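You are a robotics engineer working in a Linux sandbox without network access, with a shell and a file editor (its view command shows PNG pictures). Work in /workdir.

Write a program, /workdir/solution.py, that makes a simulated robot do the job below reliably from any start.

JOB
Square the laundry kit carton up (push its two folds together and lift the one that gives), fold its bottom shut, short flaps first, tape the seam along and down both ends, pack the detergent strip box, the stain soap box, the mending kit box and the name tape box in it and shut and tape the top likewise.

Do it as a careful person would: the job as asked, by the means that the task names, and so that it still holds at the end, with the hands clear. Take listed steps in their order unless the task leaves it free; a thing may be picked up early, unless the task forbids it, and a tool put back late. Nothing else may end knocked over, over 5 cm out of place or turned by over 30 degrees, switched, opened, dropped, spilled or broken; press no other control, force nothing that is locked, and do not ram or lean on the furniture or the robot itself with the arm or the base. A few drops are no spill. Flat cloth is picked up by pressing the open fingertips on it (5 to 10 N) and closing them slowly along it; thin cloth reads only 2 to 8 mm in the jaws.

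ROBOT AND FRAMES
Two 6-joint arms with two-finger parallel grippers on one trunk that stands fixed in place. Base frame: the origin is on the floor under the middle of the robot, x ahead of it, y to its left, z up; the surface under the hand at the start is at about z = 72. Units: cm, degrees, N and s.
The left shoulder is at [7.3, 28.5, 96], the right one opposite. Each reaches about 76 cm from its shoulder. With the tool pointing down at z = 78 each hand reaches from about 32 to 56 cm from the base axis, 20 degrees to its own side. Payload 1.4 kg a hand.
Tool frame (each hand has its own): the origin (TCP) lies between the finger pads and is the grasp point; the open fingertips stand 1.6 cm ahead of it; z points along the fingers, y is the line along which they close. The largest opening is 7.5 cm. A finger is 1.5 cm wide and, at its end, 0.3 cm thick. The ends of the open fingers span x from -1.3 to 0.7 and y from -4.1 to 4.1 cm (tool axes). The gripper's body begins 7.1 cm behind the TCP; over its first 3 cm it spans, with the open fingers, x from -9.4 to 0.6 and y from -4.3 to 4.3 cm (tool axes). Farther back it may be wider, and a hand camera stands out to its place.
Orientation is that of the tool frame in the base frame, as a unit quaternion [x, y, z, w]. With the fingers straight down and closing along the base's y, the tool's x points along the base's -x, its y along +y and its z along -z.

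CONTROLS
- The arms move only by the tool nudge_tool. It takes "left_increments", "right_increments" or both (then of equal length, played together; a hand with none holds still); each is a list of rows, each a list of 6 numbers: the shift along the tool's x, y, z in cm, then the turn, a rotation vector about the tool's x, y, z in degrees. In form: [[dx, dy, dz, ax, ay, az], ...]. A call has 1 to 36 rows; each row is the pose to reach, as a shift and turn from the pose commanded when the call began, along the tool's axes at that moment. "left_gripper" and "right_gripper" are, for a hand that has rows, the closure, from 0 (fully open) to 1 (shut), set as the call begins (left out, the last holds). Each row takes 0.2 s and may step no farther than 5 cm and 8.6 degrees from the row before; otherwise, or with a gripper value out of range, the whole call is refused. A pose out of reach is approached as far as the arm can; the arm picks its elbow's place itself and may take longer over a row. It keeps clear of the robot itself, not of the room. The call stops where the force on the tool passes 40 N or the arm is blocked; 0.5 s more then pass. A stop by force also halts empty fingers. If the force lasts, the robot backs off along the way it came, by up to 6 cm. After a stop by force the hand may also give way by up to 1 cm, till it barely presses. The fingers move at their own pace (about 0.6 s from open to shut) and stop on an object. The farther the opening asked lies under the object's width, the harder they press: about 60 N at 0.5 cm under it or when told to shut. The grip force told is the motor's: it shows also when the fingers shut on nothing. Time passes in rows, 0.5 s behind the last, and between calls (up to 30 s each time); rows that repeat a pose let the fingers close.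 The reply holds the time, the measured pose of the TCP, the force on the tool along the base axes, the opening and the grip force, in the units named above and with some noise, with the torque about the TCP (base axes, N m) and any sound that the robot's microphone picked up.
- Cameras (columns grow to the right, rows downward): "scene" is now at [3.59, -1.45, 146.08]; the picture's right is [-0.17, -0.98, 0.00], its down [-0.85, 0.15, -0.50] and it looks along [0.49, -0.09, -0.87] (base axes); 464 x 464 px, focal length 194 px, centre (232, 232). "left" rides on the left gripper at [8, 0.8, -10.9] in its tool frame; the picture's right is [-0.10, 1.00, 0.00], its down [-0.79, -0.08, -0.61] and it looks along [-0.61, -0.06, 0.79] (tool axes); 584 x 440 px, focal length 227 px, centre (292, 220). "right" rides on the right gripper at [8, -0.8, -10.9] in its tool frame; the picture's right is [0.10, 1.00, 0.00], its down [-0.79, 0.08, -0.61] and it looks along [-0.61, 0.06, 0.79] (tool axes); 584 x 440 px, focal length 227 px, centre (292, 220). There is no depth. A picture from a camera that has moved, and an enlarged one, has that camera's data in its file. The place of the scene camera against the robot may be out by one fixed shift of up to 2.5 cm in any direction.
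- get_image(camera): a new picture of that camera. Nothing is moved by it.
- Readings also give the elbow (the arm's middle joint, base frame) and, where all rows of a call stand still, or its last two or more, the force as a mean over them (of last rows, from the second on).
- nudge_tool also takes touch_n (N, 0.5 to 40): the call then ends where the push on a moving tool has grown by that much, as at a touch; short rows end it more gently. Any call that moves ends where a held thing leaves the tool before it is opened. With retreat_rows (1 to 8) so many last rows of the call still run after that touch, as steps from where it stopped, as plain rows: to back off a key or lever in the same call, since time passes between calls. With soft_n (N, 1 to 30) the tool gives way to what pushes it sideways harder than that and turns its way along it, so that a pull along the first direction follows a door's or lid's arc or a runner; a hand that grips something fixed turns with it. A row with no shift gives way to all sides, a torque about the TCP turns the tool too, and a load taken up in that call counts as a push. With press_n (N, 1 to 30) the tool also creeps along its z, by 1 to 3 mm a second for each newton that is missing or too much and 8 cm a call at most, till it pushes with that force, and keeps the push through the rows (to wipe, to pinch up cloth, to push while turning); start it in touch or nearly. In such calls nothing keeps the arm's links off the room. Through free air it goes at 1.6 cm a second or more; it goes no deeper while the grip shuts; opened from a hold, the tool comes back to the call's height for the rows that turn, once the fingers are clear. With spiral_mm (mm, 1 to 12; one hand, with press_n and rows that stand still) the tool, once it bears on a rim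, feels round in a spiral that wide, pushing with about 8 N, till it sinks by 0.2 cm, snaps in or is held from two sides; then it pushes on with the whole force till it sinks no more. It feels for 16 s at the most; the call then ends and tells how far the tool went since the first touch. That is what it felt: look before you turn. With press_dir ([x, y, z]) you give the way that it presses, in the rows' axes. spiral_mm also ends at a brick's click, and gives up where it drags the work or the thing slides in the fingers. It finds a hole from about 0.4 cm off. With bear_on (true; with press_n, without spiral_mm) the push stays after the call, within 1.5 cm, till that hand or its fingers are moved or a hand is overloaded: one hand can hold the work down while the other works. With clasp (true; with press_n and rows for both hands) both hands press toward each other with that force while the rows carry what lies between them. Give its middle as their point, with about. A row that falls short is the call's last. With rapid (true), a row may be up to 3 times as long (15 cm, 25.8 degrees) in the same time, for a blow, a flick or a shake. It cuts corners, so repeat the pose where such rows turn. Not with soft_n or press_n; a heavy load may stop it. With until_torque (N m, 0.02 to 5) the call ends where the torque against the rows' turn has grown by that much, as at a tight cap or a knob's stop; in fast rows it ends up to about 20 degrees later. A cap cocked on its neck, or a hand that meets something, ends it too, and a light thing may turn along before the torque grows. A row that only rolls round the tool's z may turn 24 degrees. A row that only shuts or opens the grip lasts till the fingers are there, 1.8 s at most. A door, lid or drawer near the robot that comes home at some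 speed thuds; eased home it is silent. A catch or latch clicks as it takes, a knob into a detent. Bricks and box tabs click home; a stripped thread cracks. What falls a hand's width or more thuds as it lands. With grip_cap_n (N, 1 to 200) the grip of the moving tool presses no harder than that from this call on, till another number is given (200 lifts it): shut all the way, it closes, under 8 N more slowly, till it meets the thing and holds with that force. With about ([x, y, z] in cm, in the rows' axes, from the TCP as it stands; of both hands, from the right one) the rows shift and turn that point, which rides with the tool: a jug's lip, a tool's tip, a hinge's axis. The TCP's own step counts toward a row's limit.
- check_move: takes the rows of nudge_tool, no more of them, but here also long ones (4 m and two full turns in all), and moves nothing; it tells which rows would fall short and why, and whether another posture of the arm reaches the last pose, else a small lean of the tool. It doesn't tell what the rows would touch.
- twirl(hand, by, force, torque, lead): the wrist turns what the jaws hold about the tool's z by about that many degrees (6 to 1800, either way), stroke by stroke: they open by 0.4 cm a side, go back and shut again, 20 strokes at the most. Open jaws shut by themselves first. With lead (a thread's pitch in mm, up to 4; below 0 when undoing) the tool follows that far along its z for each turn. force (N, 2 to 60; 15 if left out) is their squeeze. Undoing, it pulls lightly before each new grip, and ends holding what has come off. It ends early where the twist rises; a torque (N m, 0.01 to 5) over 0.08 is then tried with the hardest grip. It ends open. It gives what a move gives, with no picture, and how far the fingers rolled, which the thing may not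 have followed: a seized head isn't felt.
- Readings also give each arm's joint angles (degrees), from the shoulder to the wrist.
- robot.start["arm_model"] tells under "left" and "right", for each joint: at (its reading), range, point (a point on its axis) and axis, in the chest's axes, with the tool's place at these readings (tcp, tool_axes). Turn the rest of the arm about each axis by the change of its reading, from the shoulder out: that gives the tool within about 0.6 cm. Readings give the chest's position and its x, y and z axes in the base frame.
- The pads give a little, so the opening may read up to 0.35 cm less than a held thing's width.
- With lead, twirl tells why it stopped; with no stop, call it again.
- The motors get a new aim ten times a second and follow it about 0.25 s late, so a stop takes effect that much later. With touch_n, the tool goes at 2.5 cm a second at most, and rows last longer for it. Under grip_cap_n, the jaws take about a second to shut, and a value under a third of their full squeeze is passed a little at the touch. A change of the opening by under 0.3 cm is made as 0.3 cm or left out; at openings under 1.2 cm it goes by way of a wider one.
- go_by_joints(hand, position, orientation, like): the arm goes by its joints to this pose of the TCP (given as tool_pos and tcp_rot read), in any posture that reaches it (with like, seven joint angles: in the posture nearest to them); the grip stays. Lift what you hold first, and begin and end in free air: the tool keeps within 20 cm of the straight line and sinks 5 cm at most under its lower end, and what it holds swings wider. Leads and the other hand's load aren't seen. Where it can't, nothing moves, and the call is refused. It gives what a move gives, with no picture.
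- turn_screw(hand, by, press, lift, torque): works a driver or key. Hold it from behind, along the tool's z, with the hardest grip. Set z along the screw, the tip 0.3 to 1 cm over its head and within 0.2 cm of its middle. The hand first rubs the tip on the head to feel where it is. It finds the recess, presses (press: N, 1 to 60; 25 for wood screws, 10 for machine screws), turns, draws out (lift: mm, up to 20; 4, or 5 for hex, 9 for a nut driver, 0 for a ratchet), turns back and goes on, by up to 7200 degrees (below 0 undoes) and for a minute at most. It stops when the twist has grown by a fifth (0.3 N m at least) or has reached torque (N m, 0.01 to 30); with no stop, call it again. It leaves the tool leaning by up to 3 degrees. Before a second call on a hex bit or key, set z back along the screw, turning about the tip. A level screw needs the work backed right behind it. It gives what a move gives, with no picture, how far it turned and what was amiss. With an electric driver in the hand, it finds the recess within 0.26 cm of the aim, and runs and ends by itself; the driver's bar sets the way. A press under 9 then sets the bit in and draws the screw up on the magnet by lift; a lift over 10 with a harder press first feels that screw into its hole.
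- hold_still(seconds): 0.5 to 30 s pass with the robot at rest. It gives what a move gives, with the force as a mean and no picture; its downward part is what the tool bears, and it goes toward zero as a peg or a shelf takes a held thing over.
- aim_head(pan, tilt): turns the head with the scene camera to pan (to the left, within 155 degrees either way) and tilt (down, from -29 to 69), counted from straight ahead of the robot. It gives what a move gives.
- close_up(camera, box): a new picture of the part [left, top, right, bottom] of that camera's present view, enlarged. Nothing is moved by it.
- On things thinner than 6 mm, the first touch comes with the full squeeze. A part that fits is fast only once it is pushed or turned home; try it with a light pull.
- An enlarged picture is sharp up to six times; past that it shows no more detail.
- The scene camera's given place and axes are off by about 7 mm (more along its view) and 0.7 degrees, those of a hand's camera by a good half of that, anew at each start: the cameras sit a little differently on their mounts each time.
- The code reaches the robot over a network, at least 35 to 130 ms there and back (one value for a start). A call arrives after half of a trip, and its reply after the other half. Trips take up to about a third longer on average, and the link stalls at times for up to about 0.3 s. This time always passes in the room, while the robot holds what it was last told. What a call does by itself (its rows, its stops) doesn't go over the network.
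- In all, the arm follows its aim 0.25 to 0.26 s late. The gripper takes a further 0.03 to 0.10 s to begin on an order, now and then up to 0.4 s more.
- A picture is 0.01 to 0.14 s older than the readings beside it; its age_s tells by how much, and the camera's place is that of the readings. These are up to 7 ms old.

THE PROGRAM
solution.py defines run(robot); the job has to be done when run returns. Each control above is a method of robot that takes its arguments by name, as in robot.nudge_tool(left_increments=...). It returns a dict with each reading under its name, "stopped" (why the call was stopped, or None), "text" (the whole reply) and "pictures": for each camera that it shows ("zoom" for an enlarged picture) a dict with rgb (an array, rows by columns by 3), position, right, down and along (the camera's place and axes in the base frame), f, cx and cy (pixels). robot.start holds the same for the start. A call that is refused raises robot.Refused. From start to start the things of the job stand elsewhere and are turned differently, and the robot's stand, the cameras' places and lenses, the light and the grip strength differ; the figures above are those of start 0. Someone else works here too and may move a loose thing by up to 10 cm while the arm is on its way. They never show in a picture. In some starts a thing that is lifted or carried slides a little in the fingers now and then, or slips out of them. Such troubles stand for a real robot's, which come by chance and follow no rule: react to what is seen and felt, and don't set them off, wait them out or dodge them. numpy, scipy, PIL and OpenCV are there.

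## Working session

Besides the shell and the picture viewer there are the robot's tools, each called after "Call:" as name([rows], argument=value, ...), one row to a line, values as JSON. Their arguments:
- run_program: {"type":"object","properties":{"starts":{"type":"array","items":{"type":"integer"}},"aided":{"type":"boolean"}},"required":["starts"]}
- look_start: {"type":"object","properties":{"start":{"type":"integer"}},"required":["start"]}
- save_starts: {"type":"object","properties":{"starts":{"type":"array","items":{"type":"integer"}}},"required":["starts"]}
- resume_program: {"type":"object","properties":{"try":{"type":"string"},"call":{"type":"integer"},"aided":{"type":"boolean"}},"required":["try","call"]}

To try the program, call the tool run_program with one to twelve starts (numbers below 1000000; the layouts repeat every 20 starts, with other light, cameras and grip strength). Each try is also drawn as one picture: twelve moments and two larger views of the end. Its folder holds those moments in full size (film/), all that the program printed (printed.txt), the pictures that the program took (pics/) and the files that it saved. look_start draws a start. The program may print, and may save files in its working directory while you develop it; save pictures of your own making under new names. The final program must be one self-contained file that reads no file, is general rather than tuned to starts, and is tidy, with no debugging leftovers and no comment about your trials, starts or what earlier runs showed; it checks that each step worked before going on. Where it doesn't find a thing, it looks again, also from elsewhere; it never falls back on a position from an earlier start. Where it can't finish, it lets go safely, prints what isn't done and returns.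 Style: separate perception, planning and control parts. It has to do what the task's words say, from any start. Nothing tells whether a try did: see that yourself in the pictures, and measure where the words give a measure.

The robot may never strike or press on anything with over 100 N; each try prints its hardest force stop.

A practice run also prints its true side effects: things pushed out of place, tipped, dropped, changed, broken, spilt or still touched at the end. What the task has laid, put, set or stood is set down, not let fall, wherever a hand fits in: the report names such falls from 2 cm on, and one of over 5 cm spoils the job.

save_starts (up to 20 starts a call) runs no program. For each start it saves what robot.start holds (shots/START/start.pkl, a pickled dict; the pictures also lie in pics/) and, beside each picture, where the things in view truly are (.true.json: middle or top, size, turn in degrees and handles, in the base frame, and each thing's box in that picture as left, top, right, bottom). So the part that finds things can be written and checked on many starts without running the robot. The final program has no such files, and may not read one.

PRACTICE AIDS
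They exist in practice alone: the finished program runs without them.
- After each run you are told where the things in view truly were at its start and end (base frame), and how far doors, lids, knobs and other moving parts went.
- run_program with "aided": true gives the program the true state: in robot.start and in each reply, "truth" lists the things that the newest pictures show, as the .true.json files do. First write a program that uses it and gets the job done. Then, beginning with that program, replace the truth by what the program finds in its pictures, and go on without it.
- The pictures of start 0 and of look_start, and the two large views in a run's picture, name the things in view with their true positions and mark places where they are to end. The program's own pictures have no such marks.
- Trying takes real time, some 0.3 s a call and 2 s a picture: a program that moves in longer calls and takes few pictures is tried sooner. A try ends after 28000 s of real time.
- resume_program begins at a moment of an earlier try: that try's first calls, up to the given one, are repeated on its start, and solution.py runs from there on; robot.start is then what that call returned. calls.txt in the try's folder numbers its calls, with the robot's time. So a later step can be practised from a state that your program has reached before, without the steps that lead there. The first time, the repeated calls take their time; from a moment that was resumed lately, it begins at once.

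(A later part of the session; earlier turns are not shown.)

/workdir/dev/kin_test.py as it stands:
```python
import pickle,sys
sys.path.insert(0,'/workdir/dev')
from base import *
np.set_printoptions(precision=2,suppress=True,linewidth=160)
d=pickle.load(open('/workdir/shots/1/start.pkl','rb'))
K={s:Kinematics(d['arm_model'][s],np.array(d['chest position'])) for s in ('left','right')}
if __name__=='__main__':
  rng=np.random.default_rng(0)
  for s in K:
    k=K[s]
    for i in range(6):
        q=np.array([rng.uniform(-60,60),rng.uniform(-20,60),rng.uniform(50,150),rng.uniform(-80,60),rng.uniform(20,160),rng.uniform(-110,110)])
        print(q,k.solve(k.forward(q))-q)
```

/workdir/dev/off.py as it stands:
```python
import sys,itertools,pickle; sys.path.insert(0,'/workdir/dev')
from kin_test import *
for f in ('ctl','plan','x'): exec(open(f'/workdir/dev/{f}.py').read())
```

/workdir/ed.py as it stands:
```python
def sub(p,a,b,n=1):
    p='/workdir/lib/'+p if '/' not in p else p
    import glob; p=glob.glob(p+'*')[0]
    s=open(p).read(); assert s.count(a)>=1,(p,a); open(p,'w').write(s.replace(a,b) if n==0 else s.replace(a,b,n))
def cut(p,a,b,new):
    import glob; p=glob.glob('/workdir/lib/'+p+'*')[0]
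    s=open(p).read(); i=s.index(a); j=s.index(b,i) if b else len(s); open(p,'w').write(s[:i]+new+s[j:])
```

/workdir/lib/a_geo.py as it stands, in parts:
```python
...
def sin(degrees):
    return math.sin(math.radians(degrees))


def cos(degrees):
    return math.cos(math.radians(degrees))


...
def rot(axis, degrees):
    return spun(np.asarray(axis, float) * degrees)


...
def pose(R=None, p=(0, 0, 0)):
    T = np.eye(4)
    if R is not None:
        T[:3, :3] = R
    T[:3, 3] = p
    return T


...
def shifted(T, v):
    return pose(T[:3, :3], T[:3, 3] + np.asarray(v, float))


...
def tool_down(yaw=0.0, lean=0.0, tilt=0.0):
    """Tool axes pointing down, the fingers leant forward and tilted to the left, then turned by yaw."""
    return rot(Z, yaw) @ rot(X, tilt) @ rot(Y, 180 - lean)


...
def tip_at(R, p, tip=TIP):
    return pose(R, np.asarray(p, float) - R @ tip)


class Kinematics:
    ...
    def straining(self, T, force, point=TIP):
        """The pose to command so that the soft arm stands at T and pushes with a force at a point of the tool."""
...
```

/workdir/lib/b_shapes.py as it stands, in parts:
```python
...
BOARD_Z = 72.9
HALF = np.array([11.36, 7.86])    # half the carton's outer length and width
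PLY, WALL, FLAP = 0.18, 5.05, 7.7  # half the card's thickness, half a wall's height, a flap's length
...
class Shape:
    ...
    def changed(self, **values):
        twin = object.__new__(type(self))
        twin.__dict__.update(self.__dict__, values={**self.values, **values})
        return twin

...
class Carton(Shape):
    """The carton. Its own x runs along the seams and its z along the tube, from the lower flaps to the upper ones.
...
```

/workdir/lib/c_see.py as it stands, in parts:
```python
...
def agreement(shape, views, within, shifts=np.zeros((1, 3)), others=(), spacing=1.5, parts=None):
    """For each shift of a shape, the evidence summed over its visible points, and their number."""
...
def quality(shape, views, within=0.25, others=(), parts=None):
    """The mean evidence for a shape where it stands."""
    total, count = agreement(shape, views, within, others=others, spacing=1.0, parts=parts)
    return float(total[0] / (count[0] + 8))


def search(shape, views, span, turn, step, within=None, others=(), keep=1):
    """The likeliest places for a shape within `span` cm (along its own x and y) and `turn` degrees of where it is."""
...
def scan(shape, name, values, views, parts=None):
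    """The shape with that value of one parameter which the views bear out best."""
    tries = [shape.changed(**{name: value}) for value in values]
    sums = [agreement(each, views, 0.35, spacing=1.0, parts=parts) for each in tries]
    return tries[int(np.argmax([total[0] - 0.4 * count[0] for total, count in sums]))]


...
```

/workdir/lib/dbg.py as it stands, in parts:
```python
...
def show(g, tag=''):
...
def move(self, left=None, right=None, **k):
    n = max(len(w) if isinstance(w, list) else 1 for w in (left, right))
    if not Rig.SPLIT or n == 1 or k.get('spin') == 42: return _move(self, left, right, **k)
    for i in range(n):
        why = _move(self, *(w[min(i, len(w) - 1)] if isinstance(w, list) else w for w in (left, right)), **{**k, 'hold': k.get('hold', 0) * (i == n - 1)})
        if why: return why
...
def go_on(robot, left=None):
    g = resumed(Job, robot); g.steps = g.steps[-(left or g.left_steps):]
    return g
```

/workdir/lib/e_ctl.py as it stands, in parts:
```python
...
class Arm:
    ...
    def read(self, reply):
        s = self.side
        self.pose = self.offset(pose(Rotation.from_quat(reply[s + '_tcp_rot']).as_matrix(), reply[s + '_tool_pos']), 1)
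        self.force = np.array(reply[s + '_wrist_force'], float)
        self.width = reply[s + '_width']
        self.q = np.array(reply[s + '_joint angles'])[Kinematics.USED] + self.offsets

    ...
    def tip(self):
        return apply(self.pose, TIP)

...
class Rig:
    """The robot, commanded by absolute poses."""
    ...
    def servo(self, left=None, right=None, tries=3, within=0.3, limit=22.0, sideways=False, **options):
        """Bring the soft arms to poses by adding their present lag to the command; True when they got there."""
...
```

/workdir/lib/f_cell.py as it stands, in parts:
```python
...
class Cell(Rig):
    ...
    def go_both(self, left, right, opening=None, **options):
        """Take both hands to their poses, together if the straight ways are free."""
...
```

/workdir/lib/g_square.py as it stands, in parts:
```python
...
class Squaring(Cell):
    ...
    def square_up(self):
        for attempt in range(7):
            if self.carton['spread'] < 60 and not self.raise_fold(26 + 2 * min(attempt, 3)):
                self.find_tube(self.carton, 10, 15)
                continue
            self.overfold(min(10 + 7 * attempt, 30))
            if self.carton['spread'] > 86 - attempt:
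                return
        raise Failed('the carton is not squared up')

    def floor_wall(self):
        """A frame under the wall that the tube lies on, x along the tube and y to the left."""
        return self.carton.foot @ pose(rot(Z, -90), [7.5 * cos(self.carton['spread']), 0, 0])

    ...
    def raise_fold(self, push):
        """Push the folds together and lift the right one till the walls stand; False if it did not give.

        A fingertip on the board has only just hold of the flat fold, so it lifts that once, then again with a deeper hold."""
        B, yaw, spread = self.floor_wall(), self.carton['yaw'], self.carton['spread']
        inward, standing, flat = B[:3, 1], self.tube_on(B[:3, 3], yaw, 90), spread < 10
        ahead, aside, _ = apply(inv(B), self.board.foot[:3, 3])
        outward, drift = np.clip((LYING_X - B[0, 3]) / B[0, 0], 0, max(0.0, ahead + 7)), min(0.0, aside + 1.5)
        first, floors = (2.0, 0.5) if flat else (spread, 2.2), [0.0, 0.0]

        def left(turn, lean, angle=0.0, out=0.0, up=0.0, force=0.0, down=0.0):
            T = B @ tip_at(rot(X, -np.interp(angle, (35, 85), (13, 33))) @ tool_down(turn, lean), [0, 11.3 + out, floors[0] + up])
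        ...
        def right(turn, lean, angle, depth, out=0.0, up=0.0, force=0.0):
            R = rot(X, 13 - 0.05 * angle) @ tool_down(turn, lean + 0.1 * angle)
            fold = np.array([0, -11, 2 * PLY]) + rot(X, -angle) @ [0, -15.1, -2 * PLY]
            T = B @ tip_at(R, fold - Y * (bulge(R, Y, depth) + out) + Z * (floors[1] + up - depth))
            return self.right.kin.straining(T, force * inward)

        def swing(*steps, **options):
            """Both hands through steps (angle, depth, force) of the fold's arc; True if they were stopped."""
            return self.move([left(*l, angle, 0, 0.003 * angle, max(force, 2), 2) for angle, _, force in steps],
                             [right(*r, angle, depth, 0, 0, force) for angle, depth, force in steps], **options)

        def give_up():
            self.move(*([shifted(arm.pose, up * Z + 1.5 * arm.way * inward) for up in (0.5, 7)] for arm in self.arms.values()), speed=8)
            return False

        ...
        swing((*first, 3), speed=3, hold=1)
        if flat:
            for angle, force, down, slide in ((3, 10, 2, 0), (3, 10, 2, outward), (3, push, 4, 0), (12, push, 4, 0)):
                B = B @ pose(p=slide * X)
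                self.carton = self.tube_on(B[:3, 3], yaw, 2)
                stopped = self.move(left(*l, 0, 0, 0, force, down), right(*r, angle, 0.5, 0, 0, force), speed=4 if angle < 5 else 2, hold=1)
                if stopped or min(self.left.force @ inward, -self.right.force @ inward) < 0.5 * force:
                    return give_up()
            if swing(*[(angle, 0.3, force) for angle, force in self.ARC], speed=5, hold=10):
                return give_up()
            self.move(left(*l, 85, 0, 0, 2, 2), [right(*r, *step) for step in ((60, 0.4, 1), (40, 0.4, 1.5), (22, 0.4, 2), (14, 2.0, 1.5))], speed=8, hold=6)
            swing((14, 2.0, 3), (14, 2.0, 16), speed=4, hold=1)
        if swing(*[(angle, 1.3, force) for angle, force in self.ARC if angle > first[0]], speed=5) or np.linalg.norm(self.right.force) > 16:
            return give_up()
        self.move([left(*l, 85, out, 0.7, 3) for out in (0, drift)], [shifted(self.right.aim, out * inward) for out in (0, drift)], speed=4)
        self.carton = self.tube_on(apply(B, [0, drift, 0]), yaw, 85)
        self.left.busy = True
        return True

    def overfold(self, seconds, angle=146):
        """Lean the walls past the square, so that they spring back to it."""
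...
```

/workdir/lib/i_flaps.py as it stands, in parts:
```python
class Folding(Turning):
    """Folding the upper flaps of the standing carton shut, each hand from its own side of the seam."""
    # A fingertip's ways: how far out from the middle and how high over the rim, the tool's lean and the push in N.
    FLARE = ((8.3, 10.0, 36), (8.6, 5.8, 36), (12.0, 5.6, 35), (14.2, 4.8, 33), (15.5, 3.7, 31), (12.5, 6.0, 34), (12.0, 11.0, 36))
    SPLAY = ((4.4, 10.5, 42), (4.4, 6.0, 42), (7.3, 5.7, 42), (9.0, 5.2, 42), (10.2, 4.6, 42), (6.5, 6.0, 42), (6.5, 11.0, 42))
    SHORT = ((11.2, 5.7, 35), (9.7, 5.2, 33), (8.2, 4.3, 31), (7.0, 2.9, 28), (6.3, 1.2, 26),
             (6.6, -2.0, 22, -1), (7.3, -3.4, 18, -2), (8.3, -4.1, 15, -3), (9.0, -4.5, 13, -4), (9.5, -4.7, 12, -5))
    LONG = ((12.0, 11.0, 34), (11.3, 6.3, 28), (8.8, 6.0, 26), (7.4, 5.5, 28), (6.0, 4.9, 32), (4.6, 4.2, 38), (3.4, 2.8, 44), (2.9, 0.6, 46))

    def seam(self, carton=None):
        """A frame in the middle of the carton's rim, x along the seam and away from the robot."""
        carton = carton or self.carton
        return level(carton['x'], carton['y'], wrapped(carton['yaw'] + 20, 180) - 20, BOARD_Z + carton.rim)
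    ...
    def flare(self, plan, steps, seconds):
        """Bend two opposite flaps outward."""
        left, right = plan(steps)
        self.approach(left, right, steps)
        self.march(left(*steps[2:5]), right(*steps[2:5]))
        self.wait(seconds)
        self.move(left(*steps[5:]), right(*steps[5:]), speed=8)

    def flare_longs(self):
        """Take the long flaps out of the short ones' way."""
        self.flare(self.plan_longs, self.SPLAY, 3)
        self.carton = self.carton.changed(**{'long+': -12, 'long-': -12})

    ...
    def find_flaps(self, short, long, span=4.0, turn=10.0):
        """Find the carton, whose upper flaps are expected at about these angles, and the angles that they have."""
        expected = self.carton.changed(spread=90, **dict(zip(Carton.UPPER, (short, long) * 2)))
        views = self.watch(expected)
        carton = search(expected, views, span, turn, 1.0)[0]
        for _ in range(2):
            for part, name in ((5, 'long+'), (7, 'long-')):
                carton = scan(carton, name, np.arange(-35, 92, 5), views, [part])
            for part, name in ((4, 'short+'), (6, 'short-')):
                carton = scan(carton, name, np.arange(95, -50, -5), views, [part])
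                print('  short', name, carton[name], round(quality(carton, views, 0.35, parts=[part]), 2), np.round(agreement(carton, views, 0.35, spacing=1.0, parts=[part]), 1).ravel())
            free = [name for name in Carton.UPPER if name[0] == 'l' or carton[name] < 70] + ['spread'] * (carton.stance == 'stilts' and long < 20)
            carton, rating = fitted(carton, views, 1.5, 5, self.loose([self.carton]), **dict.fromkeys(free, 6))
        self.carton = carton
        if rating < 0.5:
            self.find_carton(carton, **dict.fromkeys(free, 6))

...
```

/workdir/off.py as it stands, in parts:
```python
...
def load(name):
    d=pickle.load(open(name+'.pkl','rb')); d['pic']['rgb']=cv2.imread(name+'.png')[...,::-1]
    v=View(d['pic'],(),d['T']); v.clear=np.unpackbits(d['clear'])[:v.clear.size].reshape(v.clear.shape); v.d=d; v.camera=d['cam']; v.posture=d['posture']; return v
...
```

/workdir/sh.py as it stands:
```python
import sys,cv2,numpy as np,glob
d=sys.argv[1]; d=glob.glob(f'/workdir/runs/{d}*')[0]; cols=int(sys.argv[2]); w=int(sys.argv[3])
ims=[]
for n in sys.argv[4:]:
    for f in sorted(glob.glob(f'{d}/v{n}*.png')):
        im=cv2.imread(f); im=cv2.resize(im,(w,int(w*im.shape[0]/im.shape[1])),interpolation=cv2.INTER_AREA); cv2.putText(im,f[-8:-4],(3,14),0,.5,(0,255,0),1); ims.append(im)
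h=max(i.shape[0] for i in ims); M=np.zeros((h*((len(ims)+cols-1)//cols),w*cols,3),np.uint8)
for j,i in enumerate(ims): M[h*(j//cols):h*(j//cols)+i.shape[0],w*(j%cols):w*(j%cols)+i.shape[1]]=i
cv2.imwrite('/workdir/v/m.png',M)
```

Call:
resume_program(try="096_start21", call=25, aided=true)

```text
start 21: the program ran to its end; ended at 144 s after 33 calls; force stops 0; side effects: none; picture: runs/100_start21/film.png
truly, at the start (base frame, cm): laundry kit carton middle [29.7, -7.3, 73.1], turned -92.0 degrees; detergent strip box middle [41.5, 12.1, 74.3], turned -155.0 degrees; laundry kit carton inside top [25.2, -7.2, 80.7], turned -92.0 degrees; stain soap box middle [26.6, 25.6, 74.4], turned -90.0 degrees; mending kit box middle [29.8, 14.7, 74.0], turned -103.0 degrees; name tape box middle [19.8, 24.6, 74.1], turned 100.0 degrees; laundry kit carton left wall middle [29.8, -3.8, 73.7], turned to 2.0 degrees (shut 90.0, open 0.0); laundry kit carton left top flap middle [38.3, -4.1, 73.7], turned to 0.0 degrees (shut 90.0, open 0.0); laundry kit carton front top flap middle [38.6, -7.6, 73.1], turned to 0.0 degrees (shut 90.0, open 0.0); black work board middle [30.4, -15.9, 72.4], turned -92.0 degrees; laundry kit carton back wall middle [29.2, -22.3, 74.0], turned to 178.0 degrees (shut 90.0, open 0.0); laundry kit carton left bottom flap middle [21.3, -3.6, 73.7], turned to 0.0 degrees (shut 90.0, open 0.0); laundry kit carton front bottom flap middle [20.8, -7.1, 73.1], turned to 0.0 degrees (shut 90.0, open 0.0); laundry kit carton back top flap middle [38.1, -22.6, 74.0], turned to 0.0 degrees (shut 90.0, open 0.0); laundry kit carton back bottom flap middle [20.3, -22.0, 74.0], turned to 0.0 degrees (shut 90.0, open 0.0); carton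 leaflet middle [65.2, -17.9, 85.3], turned -86.0 degrees
truly, at the end (base frame, cm): laundry kit carton middle [37.7, -11.1, 73.1], turned -94.0 degrees; detergent strip box middle [41.6, 12.4, 74.3], turned -155.0 degrees; laundry kit carton inside top [33.2, -10.8, 80.7], turned -94.0 degrees; stain soap box middle [26.6, 25.6, 74.4], turned -90.0 degrees; mending kit box middle [29.8, 14.7, 74.0], turned -103.0 degrees; name tape box middle [19.8, 24.6, 74.1], turned 100.0 degrees; laundry kit carton back bottom flap middle [27.8, -25.4, 74.0], turned to 0.3 degrees (shut 90.0, open 0.0); black work board middle [30.4, -15.9, 72.4], turned -92.0 degrees; laundry kit carton back wall middle [36.6, -26.0, 74.0], turned to 178.0 degrees (shut 90.0, open 0.0); laundry kit carton front bottom flap middle [28.8, -10.5, 73.1], turned to 0.3 degrees (shut 90.0, open 0.0); laundry kit carton left bottom flap middle [29.4, -7.0, 73.7], turned to 0.0 degrees (shut 90.0, open 0.0); laundry kit carton left wall middle [37.9, -7.6, 73.7], turned to 2.0 degrees (shut 90.0, open 0.0); laundry kit carton back top flap middle [45.5, -26.7, 74.0], turned to 0.3 degrees (shut 90.0, open 0.0); laundry kit carton front top flap middle [46.5, -11.7, 73.1], turned to 0.0 degrees (shut 90.0, open 0.0); laundry kit carton left top flap middle [46.4, -8.2, 73.7], turned to 0.0 degrees (shut 90.0, open 0.0); red tape gun middle [29.7, -48.8, 75.8], turned -2.0 degrees
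truly, parts that move: laundry kit carton left wall turns from 90 (shut) to 0 (open) degrees: 2 at the start, 2 to 2.2 on the way, 2 at the end; laundry kit carton left top flap turns from 90 (shut) to 0 (open) degrees: 0 at the start, 0 to 0 on the way, 0 at the end; laundry kit carton front top flap turns from 90 (shut) to 0 (open) degrees: 0 at the start, 0 to 0 on the way, 0 at the end; laundry kit carton back wall turns from 90 (shut) to 0 (open) degrees: 178 at the start, 177.8 to 178 on the way, 178 at the end; laundry kit carton left bottom flap turns from 90 (shut) to 0 (open) degrees: 0 at the start, 0 to 0 on the way, 0 at the end; laundry kit carton front bottom flap turns from 90 (shut) to 0 (open) degrees: 0 at the start, 0 to 0.4 on the way, 0.3 at the end; laundry kit carton back top flap turns from 90 (shut) to 0 (open) degrees: 0 at the start, 0 to 0.3 on the way, 0.3 at the end; laundry kit carton back bottom flap turns from 90 (shut) to 0 (open) degrees: 0 at the start, 0 to 0.3 on the way, 0.3 at the end
resumed 096_start21 25 0.1
  plan raise_fold left 2.8 (12, 0)
  plan raise_fold right 3.2 (0, 0)
#26 L p=-0.2,12.2,5.0 c=0.0,12.3,5.0 F=1,0,-0 R p=-0.0,-27.7,5.1 c=0.0,-27.7,5.0 F=-0,-0,1 Lw=2  
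#30 L p=0.0,12.3,2.1 c=0.2,12.4,2.0 F=-1,-1,0 R p=-0.1,-27.7,2.0 c=0.0,-27.8,2.0 F=0,0,1 Lw=2  
#31 L p=0.0,12.3,-0.1 c=0.2,12.4,-0.1 F=-1,-0,1 Lw=2  STOP in row 8 (left hand): the force on the tool changed by as much
#32 R p=-0.1,-27.6,-0.4 c=0.0,-27.8,-0.4 F=1,-1,3 Lw=2  STOP in row 8 (right hand): the force on the tool changed by as muc
#33 L p=-0.0,12.3,-0.1 c=-0.0,12.5,-0.2 F=1,2,5 R p=-0.1,-27.6,-0.4 c=-0.0,-27.5,-0.4 F=1,-2,3 Lw=2  
#34 L p=-0.0,11.0,-0.0 c=0.3,10.5,0.1 F=-0,3,1 R p=-0.3,-26.1,-0.3 c=-0.2,-25.6,-0.2 F=1,-2,1 Lw=2  
#35 L p=-0.2,10.9,0.0 c=1.0,8.2,0.9 F=-0,8,-1 R p=-0.2,-25.8,-0.1 c=-0.6,-23.7,0.5 F=1,-9,0 Lw=2  
#36 L p=7.3,10.8,0.0 c=8.7,8.3,0.8 F=-2,9,-1 R p=8.1,-25.9,-0.1 c=7.5,-23.6,0.5 F=-1,-8,1 Lw=2  
#37 L p=7.5,10.4,0.1 c=9.3,3.6,3.1 F=-0,23,1 R p=8.1,-25.5,-0.2 c=6.8,-19.3,2.1 F=-0,-24,-1 Lw=2  
#38 L p=7.5,10.4,0.1 c=9.3,3.6,3.1 F=3,22,2 R p=8.0,-25.4,2.1 c=6.8,-19.0,4.4 F=1,-25,1 Lw=2  
#39 L p=7.5,12.2,-0.1 c=8.0,10.9,0.3 F=-0,8,11 R p=7.1,-20.7,15.2 c=8.1,-12.2,14.8 F=-1,-24,10 Lw=2  
#40 L p=7.7,11.4,-0.1 c=8.0,11.1,-0.1 F=-0,3,4 R p=7.7,-27.6,1.4 c=8.0,-27.6,1.2 F=-0,0,1 Lw=2  
#41 L p=8.7,6.6,1.4 c=9.0,6.4,1.7 F=-0,0,0 R p=7.1,-21.7,2.4 c=7.3,-21.6,2.4 F=0,1,0 Lw=2  
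#42 L p=7.9,10.8,0.2 c=8.0,10.9,0.3 F=0,-1,0 R p=7.8,-12.1,13.8 c=8.1,-12.2,13.8 F=0,-0,-0 Lw=2  
#43 L p=7.9,10.0,0.8 c=8.1,10.0,1.0 F=-0,-0,0 R p=7.9,-12.6,13.9 c=8.1,-12.8,13.8 F=2,1,1 Lw=2  
True
  plan overfold right 4.0 (0, 28, 25)
#46 R p=8.8,-9.9,13.1 c=9.0,-10.1,12.9 F=-1,-1,0 Lw=2  
#47 L p=8.0,28.0,13.6 c=8.1,28.0,14.0 F=0,0,0 Lw=2  
#48 R p=8.8,-4.8,10.5 c=9.0,-4.9,10.4 F=-0,-1,0 Lw=2  
#49 R p=8.6,-0.2,5.1 c=9.0,-0.3,4.9 F=-1,-2,1 Lw=2  
#51 R p=8.9,-18.6,14.3 c=9.0,-18.5,14.2 F=1,-0,-0 Lw=2  
#52 R p=8.9,-22.5,19.3 c=9.0,-22.5,19.2 F=-0,-0,-1 Lw=2  
#55 L p=-9.2,19.3,32.7 c=-9.4,19.3,32.8 F=1,1,1 w=7.51 R p=-3.4,-13.6,24.9 c=-3.6,-13.3,25.0 F=-0,-1,0 w=7.48 Lw=2  
  fit carton 0.87 3 
  fit carton 0.87 3 
#58 144s  | 38,-18/87 2,0,0,0,0
```

```bash
cd /workdir; cat > lib/x3.py <<'E'
def run(robot):
    g=go_on(robot,9); self=g; B=g.floor_wall(); inward=B[:3,1]; floors=[0,0]
    def left(tilt,out=0,up=0,force=0,down=0): return g.left.kin.straining(B @ tip_at(rot(X,-tilt) @ tool_down(12,0),[0,11.3+out,floors[0]+up]),-force*inward-down*Z)
    def right(tilt,out=0,up=0,force=0): return g.right.kin.straining(B @ tip_at(rot(X,tilt) @ tool_down(0,0),[0,-26.4-out,floors[1]+up]),force*inward)
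    g.go_both(left(13,1,5),right(13,1.3,5),0.0); g.servo(left(13,1,2),right(13,1.3,2),tries=1)
    for i,arm in enumerate((g.left,g.right)):
        g.move(**{arm.side: shifted(arm.aim,-4*Z)},speed=2,touch_n=8); floors[i]=arm.tip[2]-BOARD_Z
    g.move(left(13,0,0,8,2),right(13,0,0.2,8),speed=4); B=B@pose(p=7*X); g.move(left(13,0,0,8,2),right(13,0,0.3,8),speed=4)
    for lt,rt,lz,rz in ((13,13,0,0),(25,13,0,0),(13,0,0,0),(25,0,0,0),(25,25,0,0),(25,25,.2,.7),(13,13,0,.4),(3,25,0,0),(3,3,0,0),(13,13,0,0)):
        g.move(left(lt,1,lz),right(rt,1,rz),speed=5,hold=1)
        g.move(left(lt,0,lz,3,0 if lz else 2),right(rt,0,rz,3),speed=3,hold=1)
        s=f'{lt},{rt},{lz},{rz}: z={g.left.tip[2]-BOARD_Z-floors[0]:.1f},{g.right.tip[2]-BOARD_Z-floors[1]:.1f}'
        for f,up in ((12,1.5),(20,1.5),(27,1.5),(33,1.5),(33,3.5)):
            why=g.move(left(lt,0,lz,f,0 if lz else 3),right(rt,0,rz+up,f),speed=4,hold=2)
            now=g.truth.get('c left wall',{}).get('now',-1)
            s+=f" | {-g.right.force@inward:.0f}N {now:.1f}"+(' STOP' if why else '')
            if why or now>6: break
        print(s)
        g.move([left(lt,0,lz,4),left(lt,0,lz,1)],[right(rt,0,rz+1,4),right(rt,0,rz,1)],speed=6)
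E
./mkj x3
```

```text
(no output)
```

Call:
resume_program(try="096_start21", call=25, aided=true)

```text
start 21: the program ran to its end; ended at 212 s after 82 calls; force stops 0; side effects: lk carton left is still touched; picture: runs/101_start21/film.png
truly, at the start (base frame, cm): laundry kit carton middle [29.7, -7.3, 73.1], turned -92.0 degrees; detergent strip box middle [41.5, 12.1, 74.3], turned -155.0 degrees; laundry kit carton inside top [25.2, -7.2, 80.7], turned -92.0 degrees; stain soap box middle [26.6, 25.6, 74.4], turned -90.0 degrees; mending kit box middle [29.8, 14.7, 74.0], turned -103.0 degrees; name tape box middle [19.8, 24.6, 74.1], turned 100.0 degrees; laundry kit carton left wall middle [29.8, -3.8, 73.7], turned to 2.0 degrees (shut 90.0, open 0.0); laundry kit carton left top flap middle [38.3, -4.1, 73.7], turned to 0.0 degrees (shut 90.0, open 0.0); laundry kit carton front top flap middle [38.6, -7.6, 73.1], turned to 0.0 degrees (shut 90.0, open 0.0); black work board middle [30.4, -15.9, 72.4], turned -92.0 degrees; laundry kit carton back wall middle [29.2, -22.3, 74.0], turned to 178.0 degrees (shut 90.0, open 0.0); laundry kit carton left bottom flap middle [21.3, -3.6, 73.7], turned to 0.0 degrees (shut 90.0, open 0.0); laundry kit carton front bottom flap middle [20.8, -7.1, 73.1], turned to 0.0 degrees (shut 90.0, open 0.0); laundry kit carton back top flap middle [38.1, -22.6, 74.0], turned to 0.0 degrees (shut 90.0, open 0.0); laundry kit carton back bottom flap middle [20.3, -22.0, 74.0], turned to 0.0 degrees (shut 90.0, open 0.0); carton leaflet middle [65.2, -17.9, 85.3], turned -86.0 degrees
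truly, at the end (base frame, cm): laundry kit carton middle [36.8, -1.5, 73.1], turned -93.0 degrees; detergent strip box middle [41.7, 14.0, 74.3], turned -169.0 degrees; laundry kit carton inside top [32.4, -1.3, 80.7], turned -93.0 degrees; stain soap box middle [26.6, 25.6, 74.4], turned -90.0 degrees; mending kit box middle [29.8, 14.7, 74.0], turned -103.0 degrees; name tape box middle [19.8, 24.6, 74.1], turned 100.0 degrees; laundry kit carton left wall middle [37.0, 2.1, 73.7], turned to 2.0 degrees (shut 90.0, open 0.0); laundry kit carton left top flap middle [45.5, 1.7, 73.7], turned to 0.1 degrees (shut 90.0, open 0.0); laundry kit carton left bottom flap middle [28.5, 2.4, 73.7], turned to 0.1 degrees (shut 90.0, open 0.0); laundry kit carton front top flap middle [45.7, -1.8, 73.1], turned to 0.2 degrees (shut 90.0, open 0.0); laundry kit carton front bottom flap middle [28.0, -1.1, 73.1], turned to 0.0 degrees (shut 90.0, open 0.0); laundry kit carton right wall middle [36.0, -20.0, 73.3], turned to 2.0 degrees (shut 90.0, open 0.0); red tape gun middle [29.7, -48.8, 75.8], turned -2.0 degrees; laundry kit carton right top flap middle [44.5, -20.3, 73.3], turned to 0.0 degrees (shut 90.0, open 0.0); laundry kit carton right bottom flap middle [27.5, -19.6, 73.3], turned to -0.0 degrees (shut 90.0, open 0.0); laundry kit carton back wall middle [36.2, -16.4, 74.0], turned to 178.0 degrees (shut 90.0, open 0.0)
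truly, parts that move: laundry kit carton left wall turns from 90 (shut) to 0 (open) degrees: 2 at the start, 2 to 8.2 on the way, 2 at the end; laundry kit carton left top flap turns from 90 (shut) to 0 (open) degrees: 0 at the start, 0 to 0.1 on the way, 0.1 at the end; laundry kit carton front top flap turns from 90 (shut) to 0 (open) degrees: 0 at the start, 0 to 0.2 on the way, 0.2 at the end; laundry kit carton back wall turns from 90 (shut) to 0 (open) degrees: 178 at the start, 171.9 to 178 on the way, 178 at the end; laundry kit carton left bottom flap turns from 90 (shut) to 0 (open) degrees: 0 at the start, 0 to 0.1 on the way, 0.1 at the end; laundry kit carton front bottom flap turns from 90 (shut) to 0 (open) degrees: 0 at the start, -0.1 to 0 on the way, 0 at the end; laundry kit carton back top flap turns from 90 (shut) to 0 (open) degrees: 0 at the start, 0 to 0.2 on the way, 0.2 at the end; laundry kit carton back bottom flap turns from 90 (shut) to 0 (open) degrees: 0 at the start, 0 to 0.2 on the way, 0.2 at the end
resumed 096_start21 25 0.1
13,13,0,0: z=0.1,-0.0 | 12N 2.0 | 19N 2.0 | 26N 2.1 | 31N 2.1 | 29N 2.1
25,13,0,0: z=0.1,0.0 | 10N 2.0 | 18N 2.1 | 25N 2.1 | 30N 2.1 | 29N 2.1
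13,0,0,0: z=-0.1,-0.0 | 11N 2.0 | 19N 2.0 | 26N 8.2
25,0,0,0: z=0.1,-0.0 | 11N 2.0 | 19N 2.1 | 25N 8.1
25,25,0,0: z=0.1,0.1 | 9N 2.0 | 18N 2.0 | 25N 2.1 | 31N 2.1 | 29N 2.1
25,25,0.2,0.7: z=0.5,0.7 | 0N 2.0 | -0N 2.0 | 1N 2.0 | 0N 2.0 | -0N 2.0
13,13,0,0.4: z=0.6,0.6 | 0N 2.0 | -0N 2.0 | -0N 2.0 | -0N 2.0 | -1N 2.0
3,25,0,0: z=0.5,0.3 | 6N 2.0 | 5N 2.0 | 2N 2.0 | 3N 2.0 | 0N 2.0
3,3,0,0: z=0.7,0.0 | 1N 2.0 | -0N 2.0 | 0N 2.0 | -0N 2.0 | -0N 2.0
13,13,0,0: z=0.7,0.2 | 0N 2.0 | 0N 2.0 | 1N 2.0 | 1N 2.0 | -1N 2.0
```

```bash
cd /workdir; python3 - <<'E'
from ed import *
sub('g_', "R = rot(X, 13 - 0.05 * angle) @ tool_down(turn, lean + 0.1 * angle)", "R = rot(X, np.interp(depth, (0.5, 1.3), (0.08 * angle - 2, 13 - 0.05 * angle))) @ tool_down(turn, lean + 0.1 * angle)")
cut('g_', "            if swing(*[(angle, 0.3, force)", "            self.move(left(*l, 85, 0, 0, 2, 2)", '''            apart_flat = np.linalg.norm(self.left.tip - self.right.tip)
            if swing(*[(angle, 0.4, force) for angle, force in self.ARC[:3]], speed=5, hold=1):
                return give_up()
            if np.linalg.norm(self.left.tip - self.right.tip) > apart_flat - 0.3:
                swing((20, 0.4, 14), (3, 0.4, 8), (2, 0.4, 0), speed=5)
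                return give_up()
            if swing(*[(angle, 0.4, force) for angle, force in self.ARC[3:]], speed=5, hold=10):
                return give_up()
''')
sub('g_', "self.raise_fold(26 + 2 * min(attempt, 3))", "self.raise_fold(min(28 + 3 * attempt, 36))")
sub('g_', "        A fingertip on the board has only just hold", "        The flat carton gives best to a finger that overhangs the fold. A fingertip on the board has only just hold")
E
cat > lib/x3.py <<E
def run(robot):
    g=go_on(robot,9); Rig.VERBOSE=True; g.ref=g.floor_wall(); Rig.SPLIT=False
    print(g.raise_fold(28)); g.overfold(10); g.show()
E
./mkj x3; cat > t_fl.py <<'E'
exec(open('off.py').read())
import os
for run,ns in (('096_start33',(119,164,193,223)),('096_start24',None)):
    d='runs/'+run
    names=sorted(f[:-4] for f in glob.glob(d+'/v*s.pkl'))
    for n in names:
        k=int(n[-4:-1])
        if k<95: continue
        vs=[load(f[:-4]) for j in range(3) for f in glob.glob(f'{d}/v{k+j:03d}?.pkl')]
        t=vs[-1].d['truth']; val,st=vs[0].d['carton']
        c=Carton(0,0,0,st); c.values=dict(val)
        if c['short+']<80 or c['long+']<45: continue
        c=search(c,vs,4,10,1.0)[0]
        for part, name in ((5, 'long+'), (7, 'long-')): c = scan(c, name, np.arange(-35, 92, 5), vs, [part])
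        print(run,k,len(vs),{n.split()[1][0]:round(x['now']) for n,x in t.items() if 'bottom flap' in n},c['long+'],c['long-'])
        for part,name in ((4,'short+'),(6,'short-')):
            r=[]
            for a in range(95,-50,-10):
                tot,cnt=agreement(c.changed(**{name:a}),vs,.35,spacing=1.0,parts=[part]); r.append(f'{a}:{tot[0]/(cnt[0]+8):.2f}/{cnt[0]:.0f}')
            print('   ',' '.join(r))
E
python3 t_fl.py
```

```text
(no output)
```

Call:
resume_program(try="096_start21", call=25, aided=true)

```text
start 21: the program ran to its end; ended at 144 s after 32 calls; force stops 0; side effects: none; picture: runs/102_start21/film.png
truly, at the start (base frame, cm): laundry kit carton middle [29.7, -7.3, 73.1], turned -92.0 degrees; detergent strip box middle [41.5, 12.1, 74.3], turned -155.0 degrees; laundry kit carton inside top [25.2, -7.2, 80.7], turned -92.0 degrees; stain soap box middle [26.6, 25.6, 74.4], turned -90.0 degrees; mending kit box middle [29.8, 14.7, 74.0], turned -103.0 degrees; name tape box middle [19.8, 24.6, 74.1], turned 100.0 degrees; laundry kit carton left wall middle [29.8, -3.8, 73.7], turned to 2.0 degrees (shut 90.0, open 0.0); laundry kit carton left top flap middle [38.3, -4.1, 73.7], turned to 0.0 degrees (shut 90.0, open 0.0); laundry kit carton front top flap middle [38.6, -7.6, 73.1], turned to 0.0 degrees (shut 90.0, open 0.0); black work board middle [30.4, -15.9, 72.4], turned -92.0 degrees; laundry kit carton back wall middle [29.2, -22.3, 74.0], turned to 178.0 degrees (shut 90.0, open 0.0); laundry kit carton left bottom flap middle [21.3, -3.6, 73.7], turned to 0.0 degrees (shut 90.0, open 0.0); laundry kit carton front bottom flap middle [20.8, -7.1, 73.1], turned to 0.0 degrees (shut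 90.0, open 0.0); laundry kit carton back top flap middle [38.1, -22.6, 74.0], turned to 0.0 degrees (shut 90.0, open 0.0); laundry kit carton back bottom flap middle [20.3, -22.0, 74.0], turned to 0.0 degrees (shut 90.0, open 0.0); carton leaflet middle [65.2, -17.9, 85.3], turned -86.0 degrees
truly, at the end (base frame, cm): laundry kit carton middle [35.3, -6.8, 73.1], turned -92.0 degrees; detergent strip box middle [41.5, 12.1, 74.3], turned -155.0 degrees; stain soap box middle [26.6, 25.6, 74.4], turned -90.0 degrees; mending kit box middle [29.8, 14.7, 74.0], turned -103.0 degrees; name tape box middle [19.8, 24.6, 74.1], turned 100.0 degrees; laundry kit carton back bottom flap middle [26.5, -6.1, 88.4], turned to 0.1 degrees (shut 90.0, open 0.0); laundry kit carton right bottom flap middle [26.5, -17.5, 80.8], turned to -0.0 degrees (shut 90.0, open 0.0); laundry kit carton back wall middle [35.3, -6.3, 88.4], turned to 88.2 degrees (shut 90.0, open 0.0); laundry kit carton right wall middle [35.0, -17.7, 80.8], turned to 91.8 degrees (shut 90.0, open 0.0); laundry kit carton right top flap middle [43.5, -18.0, 80.8], turned to -0.0 degrees (shut 90.0, open 0.0); laundry kit carton back top flap middle [44.2, -6.6, 88.4], turned to 0.0 degrees (shut 90.0, open 0.0); laundry kit carton left bottom flap middle [27.2, 4.9, 80.8], turned to 0.0 degrees (shut 90.0, open 0.0); black work board middle [30.4, -15.9, 72.4], turned -92.0 degrees; laundry kit carton front bottom flap middle [26.4, -6.5, 73.1], turned to 0.5 degrees (shut 90.0, open 0.0); laundry kit carton left wall middle [35.6, 4.6, 80.8], turned to 91.8 degrees (shut 90.0, open 0.0); laundry kit carton left top flap middle [44.1, 4.4, 80.8], turned to 0.0 degrees (shut 90.0, open 0.0)
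truly, parts that move: laundry kit carton left wall turns from 90 (shut) to 0 (open) degrees: 2 at the start, 2 to 134.7 on the way, 91.8 at the end; laundry kit carton left top flap turns from 90 (shut) to 0 (open) degrees: 0 at the start, 0 to 0 on the way, 0 at the end; laundry kit carton front top flap turns from 90 (shut) to 0 (open) degrees: 0 at the start, 0 to 1.3 on the way, 1.2 at the end; laundry kit carton back wall turns from 90 (shut) to 0 (open) degrees: 178 at the start, 45.3 to 178 on the way, 88.2 at the end; laundry kit carton left bottom flap turns from 90 (shut) to 0 (open) degrees: 0 at the start, 0 to 0 on the way, 0 at the end; laundry kit carton front bottom flap turns from 90 (shut) to 0 (open) degrees: 0 at the start, 0 to 0.6 on the way, 0.5 at the end; laundry kit carton back top flap turns from 90 (shut) to 0 (open) degrees: 0 at the start, 0 to 0 on the way, 0 at the end; laundry kit carton back bottom flap turns from 90 (shut) to 0 (open) degrees: 0 at the start, 0 to 0.1 on the way, 0.1 at the end
resumed 096_start21 25 0.1
  plan raise_fold left 2.8 (12, 0)
  plan raise_fold right 4.0 (0, -6)
#26 L p=-0.2,12.3,4.9 c=0.0,12.3,5.0 F=1,0,-0 R p=-0.1,-28.0,5.0 c=0.0,-28.0,5.0 F=-1,-0,0 Lw=2  
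#30 L p=0.1,12.3,2.3 c=0.2,12.3,2.1 F=-0,-1,0 R p=-0.1,-28.0,2.0 c=0.1,-28.1,2.0 F=-0,-0,1 Lw=2  
#31 L p=-0.0,12.3,-0.1 c=0.2,12.3,-0.1 F=-1,0,2 Lw=2  STOP in row 8 (left hand): the force on the tool changed by as much
#32 R p=-0.1,-28.0,-0.4 c=0.1,-28.1,-0.4 F=1,-0,3 Lw=2  STOP in row 9 (right hand): the force on the tool changed by as muc
#33 L p=-0.1,12.3,-0.1 c=-0.0,12.5,-0.2 F=-0,2,4 R p=-0.1,-27.9,-0.4 c=0.0,-27.8,-0.4 F=2,-1,2 Lw=2  
#34 L p=-0.0,10.9,0.0 c=0.3,10.5,0.1 F=-1,2,1 R p=-0.1,-26.6,-0.4 c=-0.1,-25.9,-0.4 F=1,-3,3 Lw=2  
#35 L p=-0.1,10.8,0.1 c=1.0,8.2,0.9 F=0,8,-0 R p=-0.1,-26.3,-0.3 c=-0.2,-24.0,-0.1 F=1,-8,-0 Lw=2  
#36 L p=7.3,10.8,-0.0 c=8.7,8.3,0.8 F=-1,9,0 R p=8.1,-26.3,-0.2 c=7.8,-23.8,-0.1 F=-2,-9,1 Lw=2  
#37 L p=7.1,10.5,0.1 c=9.3,3.0,3.4 F=1,27,4 R p=8.1,-25.7,-0.3 c=7.5,-18.7,0.8 F=1,-27,0 Lw=3  
#38 L p=7.1,10.5,0.1 c=9.3,3.0,3.4 F=-1,25,3 R p=8.1,-25.4,2.0 c=7.5,-18.5,3.3 F=1,-25,2 Lw=12  
#39 L p=7.2,11.0,-0.0 c=8.6,8.4,1.0 F=-1,7,0 R p=7.7,-22.6,9.0 c=8.0,-20.3,9.4 F=-1,-7,3 Lw=42  
#40 L p=7.6,11.3,-0.0 c=8.0,10.9,0.3 F=-0,1,0 R p=7.7,-12.8,14.5 c=8.1,-12.2,14.6 F=0,-2,-0 Lw=86  
#41 L p=7.6,11.2,-0.1 c=8.0,11.1,-0.1 F=-0,3,4 R p=7.6,-27.8,1.3 c=8.0,-27.7,1.2 F=-1,1,2 Lw=33  
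#42 L p=7.9,10.1,0.2 c=9.0,6.4,1.7 F=0,13,-0 R p=7.4,-24.5,1.8 c=7.4,-21.7,2.4 F=2,-16,8 Lw=34  
#43 L p=7.9,11.0,0.2 c=8.0,10.9,0.3 F=0,0,0 R p=7.8,-12.4,13.7 c=8.1,-12.2,13.8 F=1,-1,0 Lw=70  
#44 L p=7.7,10.3,0.6 c=8.1,10.0,1.0 F=-1,2,-1 R p=8.0,-12.9,13.7 c=8.1,-12.9,13.8 F=1,-0,0 Lw=70  
True
  plan overfold right 4.0 (0, 28, 25)
#45 R p=8.1,-11.7,13.3 c=9.0,-10.1,12.9 F=-2,-5,1 Lw=117  
#46 L p=7.9,28.0,13.6 c=8.1,28.0,14.0 F=1,0,-0 Lw=96  
#47 R p=8.8,-5.1,10.7 c=9.0,-4.9,10.4 F=1,-0,2 Lw=121  
#48 R p=8.9,-3.2,8.1 c=9.0,-2.2,7.8 F=0,0,0 Lw=135  STOP in row 12 (right hand): the force on the tool changed by as mu
#50 R p=9.1,-18.7,15.2 c=9.0,-18.5,14.2 F=1,0,-0  
#51 R p=9.4,-22.4,20.4 c=9.0,-22.5,19.2 F=-0,0,-1  
#54 L p=-9.1,19.4,32.8 c=-9.4,19.3,32.8 F=0,1,1 w=7.51 R p=-3.6,-13.3,25.0 c=-3.6,-13.3,25.0 F=0,-1,1 w=7.48  
  fit carton 0.82 3 
  fit carton 0.83 3 
#57 144s  35,-7,81/88 Lw=92 | 36,-6/89 91,0,0,0,0
```

```bash
cd /workdir; python3 - <<'E'
from ed import *
sub('g_', "> apart_flat - 0.3:", "> apart_flat:")
sub('/workdir/t_fl.py', "        if c['short+']<80 or c['long+']<45: continue\n", "        tr={n.split()[1][0]:round(x['now']) for n,x in t.items() if 'bottom flap' in n}\n        if k not in ns: continue\n        c=c.changed(spread=90,**dict(zip(Carton.UPPER,(90,52)*2)))\n")
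sub('/workdir/t_fl.py', "('096_start24',None)", "('096_start24',(139,))")
sub('/workdir/t_fl.py', "(119,164,193,223)", "(134,164,193,223)")
E
python3 t_fl.py; python3 sh.py 096_start33 3 500 134 135 136
```

```text
096_start33 134 3 {'b': 54, 'f': 54, 'r': 98, 'l': 102} 55 60
    95:0.39/23 85:0.33/22 75:0.38/49 65:0.37/80 55:0.36/96 45:0.37/102 35:0.39/101 25:0.44/115 15:0.51/114 5:0.56/111 -5:0.52/107 -15:0.45/97 -25:0.53/76 -35:0.39/60 -45:0.37/55
    95:0.35/20 85:0.36/19 75:0.38/39 65:0.38/54 55:0.39/66 45:0.43/83 35:0.44/91 25:0.48/85 15:0.23/91 5:0.14/95 -5:0.14/94 -15:0.13/96 -25:0.12/97 -35:0.13/98 -45:0.12/96
096_start33 164 3 {'f': 53, 'b': 54, 'r': 98, 'l': 101} 55 55
    95:0.41/22 85:0.31/27 75:0.28/49 65:0.36/80 55:0.35/92 45:0.36/101 35:0.42/99 25:0.42/111 15:0.46/99 5:0.54/103 -5:0.48/97 -15:0.45/89 -25:0.52/73 -35:0.42/69 -45:0.33/56
    95:0.46/21 85:0.42/22 75:0.41/39 65:0.38/58 55:0.39/66 45:0.46/75 35:0.47/83 25:0.55/89 15:0.30/92 5:0.17/95 -5:0.13/96 -15:0.10/96 -25:0.11/97 -35:0.13/98 -45:0.16/99
096_start33 193 3 {'f': 54, 'b': 54, 'r': 98, 'l': 101} 55 55
    95:0.39/24 85:0.31/27 75:0.31/49 65:0.39/79 55:0.39/93 45:0.40/101 35:0.43/100 25:0.42/101 15:0.50/98 5:0.55/96 -5:0.44/90 -15:0.42/86 -25:0.50/68 -35:0.41/67 -45:0.43/55
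    95:0.45/19 85:0.35/22 75:0.35/41 65:0.33/58 55:0.37/67 45:0.41/75 35:0.48/82 25:0.54/87 15:0.32/91 5:0.20/95 -5:0.14/95 -15:0.12/96 -25:0.14/98 -35:0.16/98 -45:0.17/98
096_start33 223 3 {'b': 54, 'f': 53, 'r': 98, 'l': 101} 55 55
    95:0.41/23 85:0.35/27 75:0.32/48 65:0.35/79 55:0.33/92 45:0.38/101 35:0.40/100 25:0.41/101 15:0.47/99 5:0.55/97 -5:0.47/92 -15:0.41/85 -25:0.46/68 -35:0.45/66 -45:0.41/58
    95:0.39/19 85:0.37/21 75:0.36/39 65:0.33/57 55:0.37/66 45:0.41/75 35:0.45/82 25:0.53/88 15:0.32/92 5:0.20/95 -5:0.14/95 -15:0.11/96 -25:0.14/98 -35:0.15/98 -45:0.18/99
```

View /workdir/v/m.png

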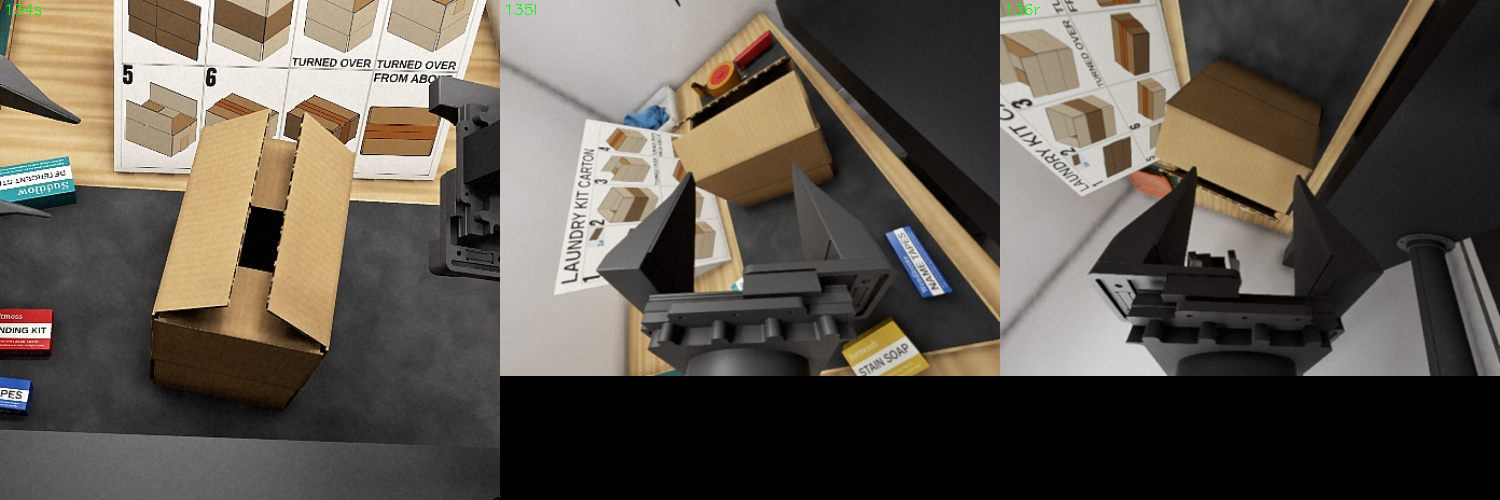

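```bash
cd /workdir; python3 - <<'E'
from ed import *
cut('i_', "            for part, name in ((4, 'short+'), (6, 'short-')):", "            free = [name", '''            covered = min(carton['long+'], carton['long-']) > 35
            for part, name in ((4, 'short+'), (6, 'short-')):
                carton = scan(carton, name, np.arange(5 if covered else 95, -50, -5), views, [part])
                if covered and quality(carton, views, 0.35, parts=[part]) < 0.7:
                    carton = carton.changed(**{name: 90})
''')
sub('i_', """        self.flare(self.plan_longs, self.SPLAY, 3)
""", """        leaning = np.clip(max(self.carton['long+'], self.carton['long-']), 0, 40)
        out, height = min(4.4, HALF[1] - FLAP * sin(leaning) - 1.2), FLAP * cos(leaning) - 1.7
        self.flare(self.plan_longs, ((out, 10.5, 42), (out, height, 42)) + self.SPLAY, 3)
""")
sub('i_', "SPLAY = ((4.4, 10.5, 42), (4.4, 6.0, 42), (7.3", "SPLAY = ((7.3")
E
./mkj x4
```

```text
(no output)
```

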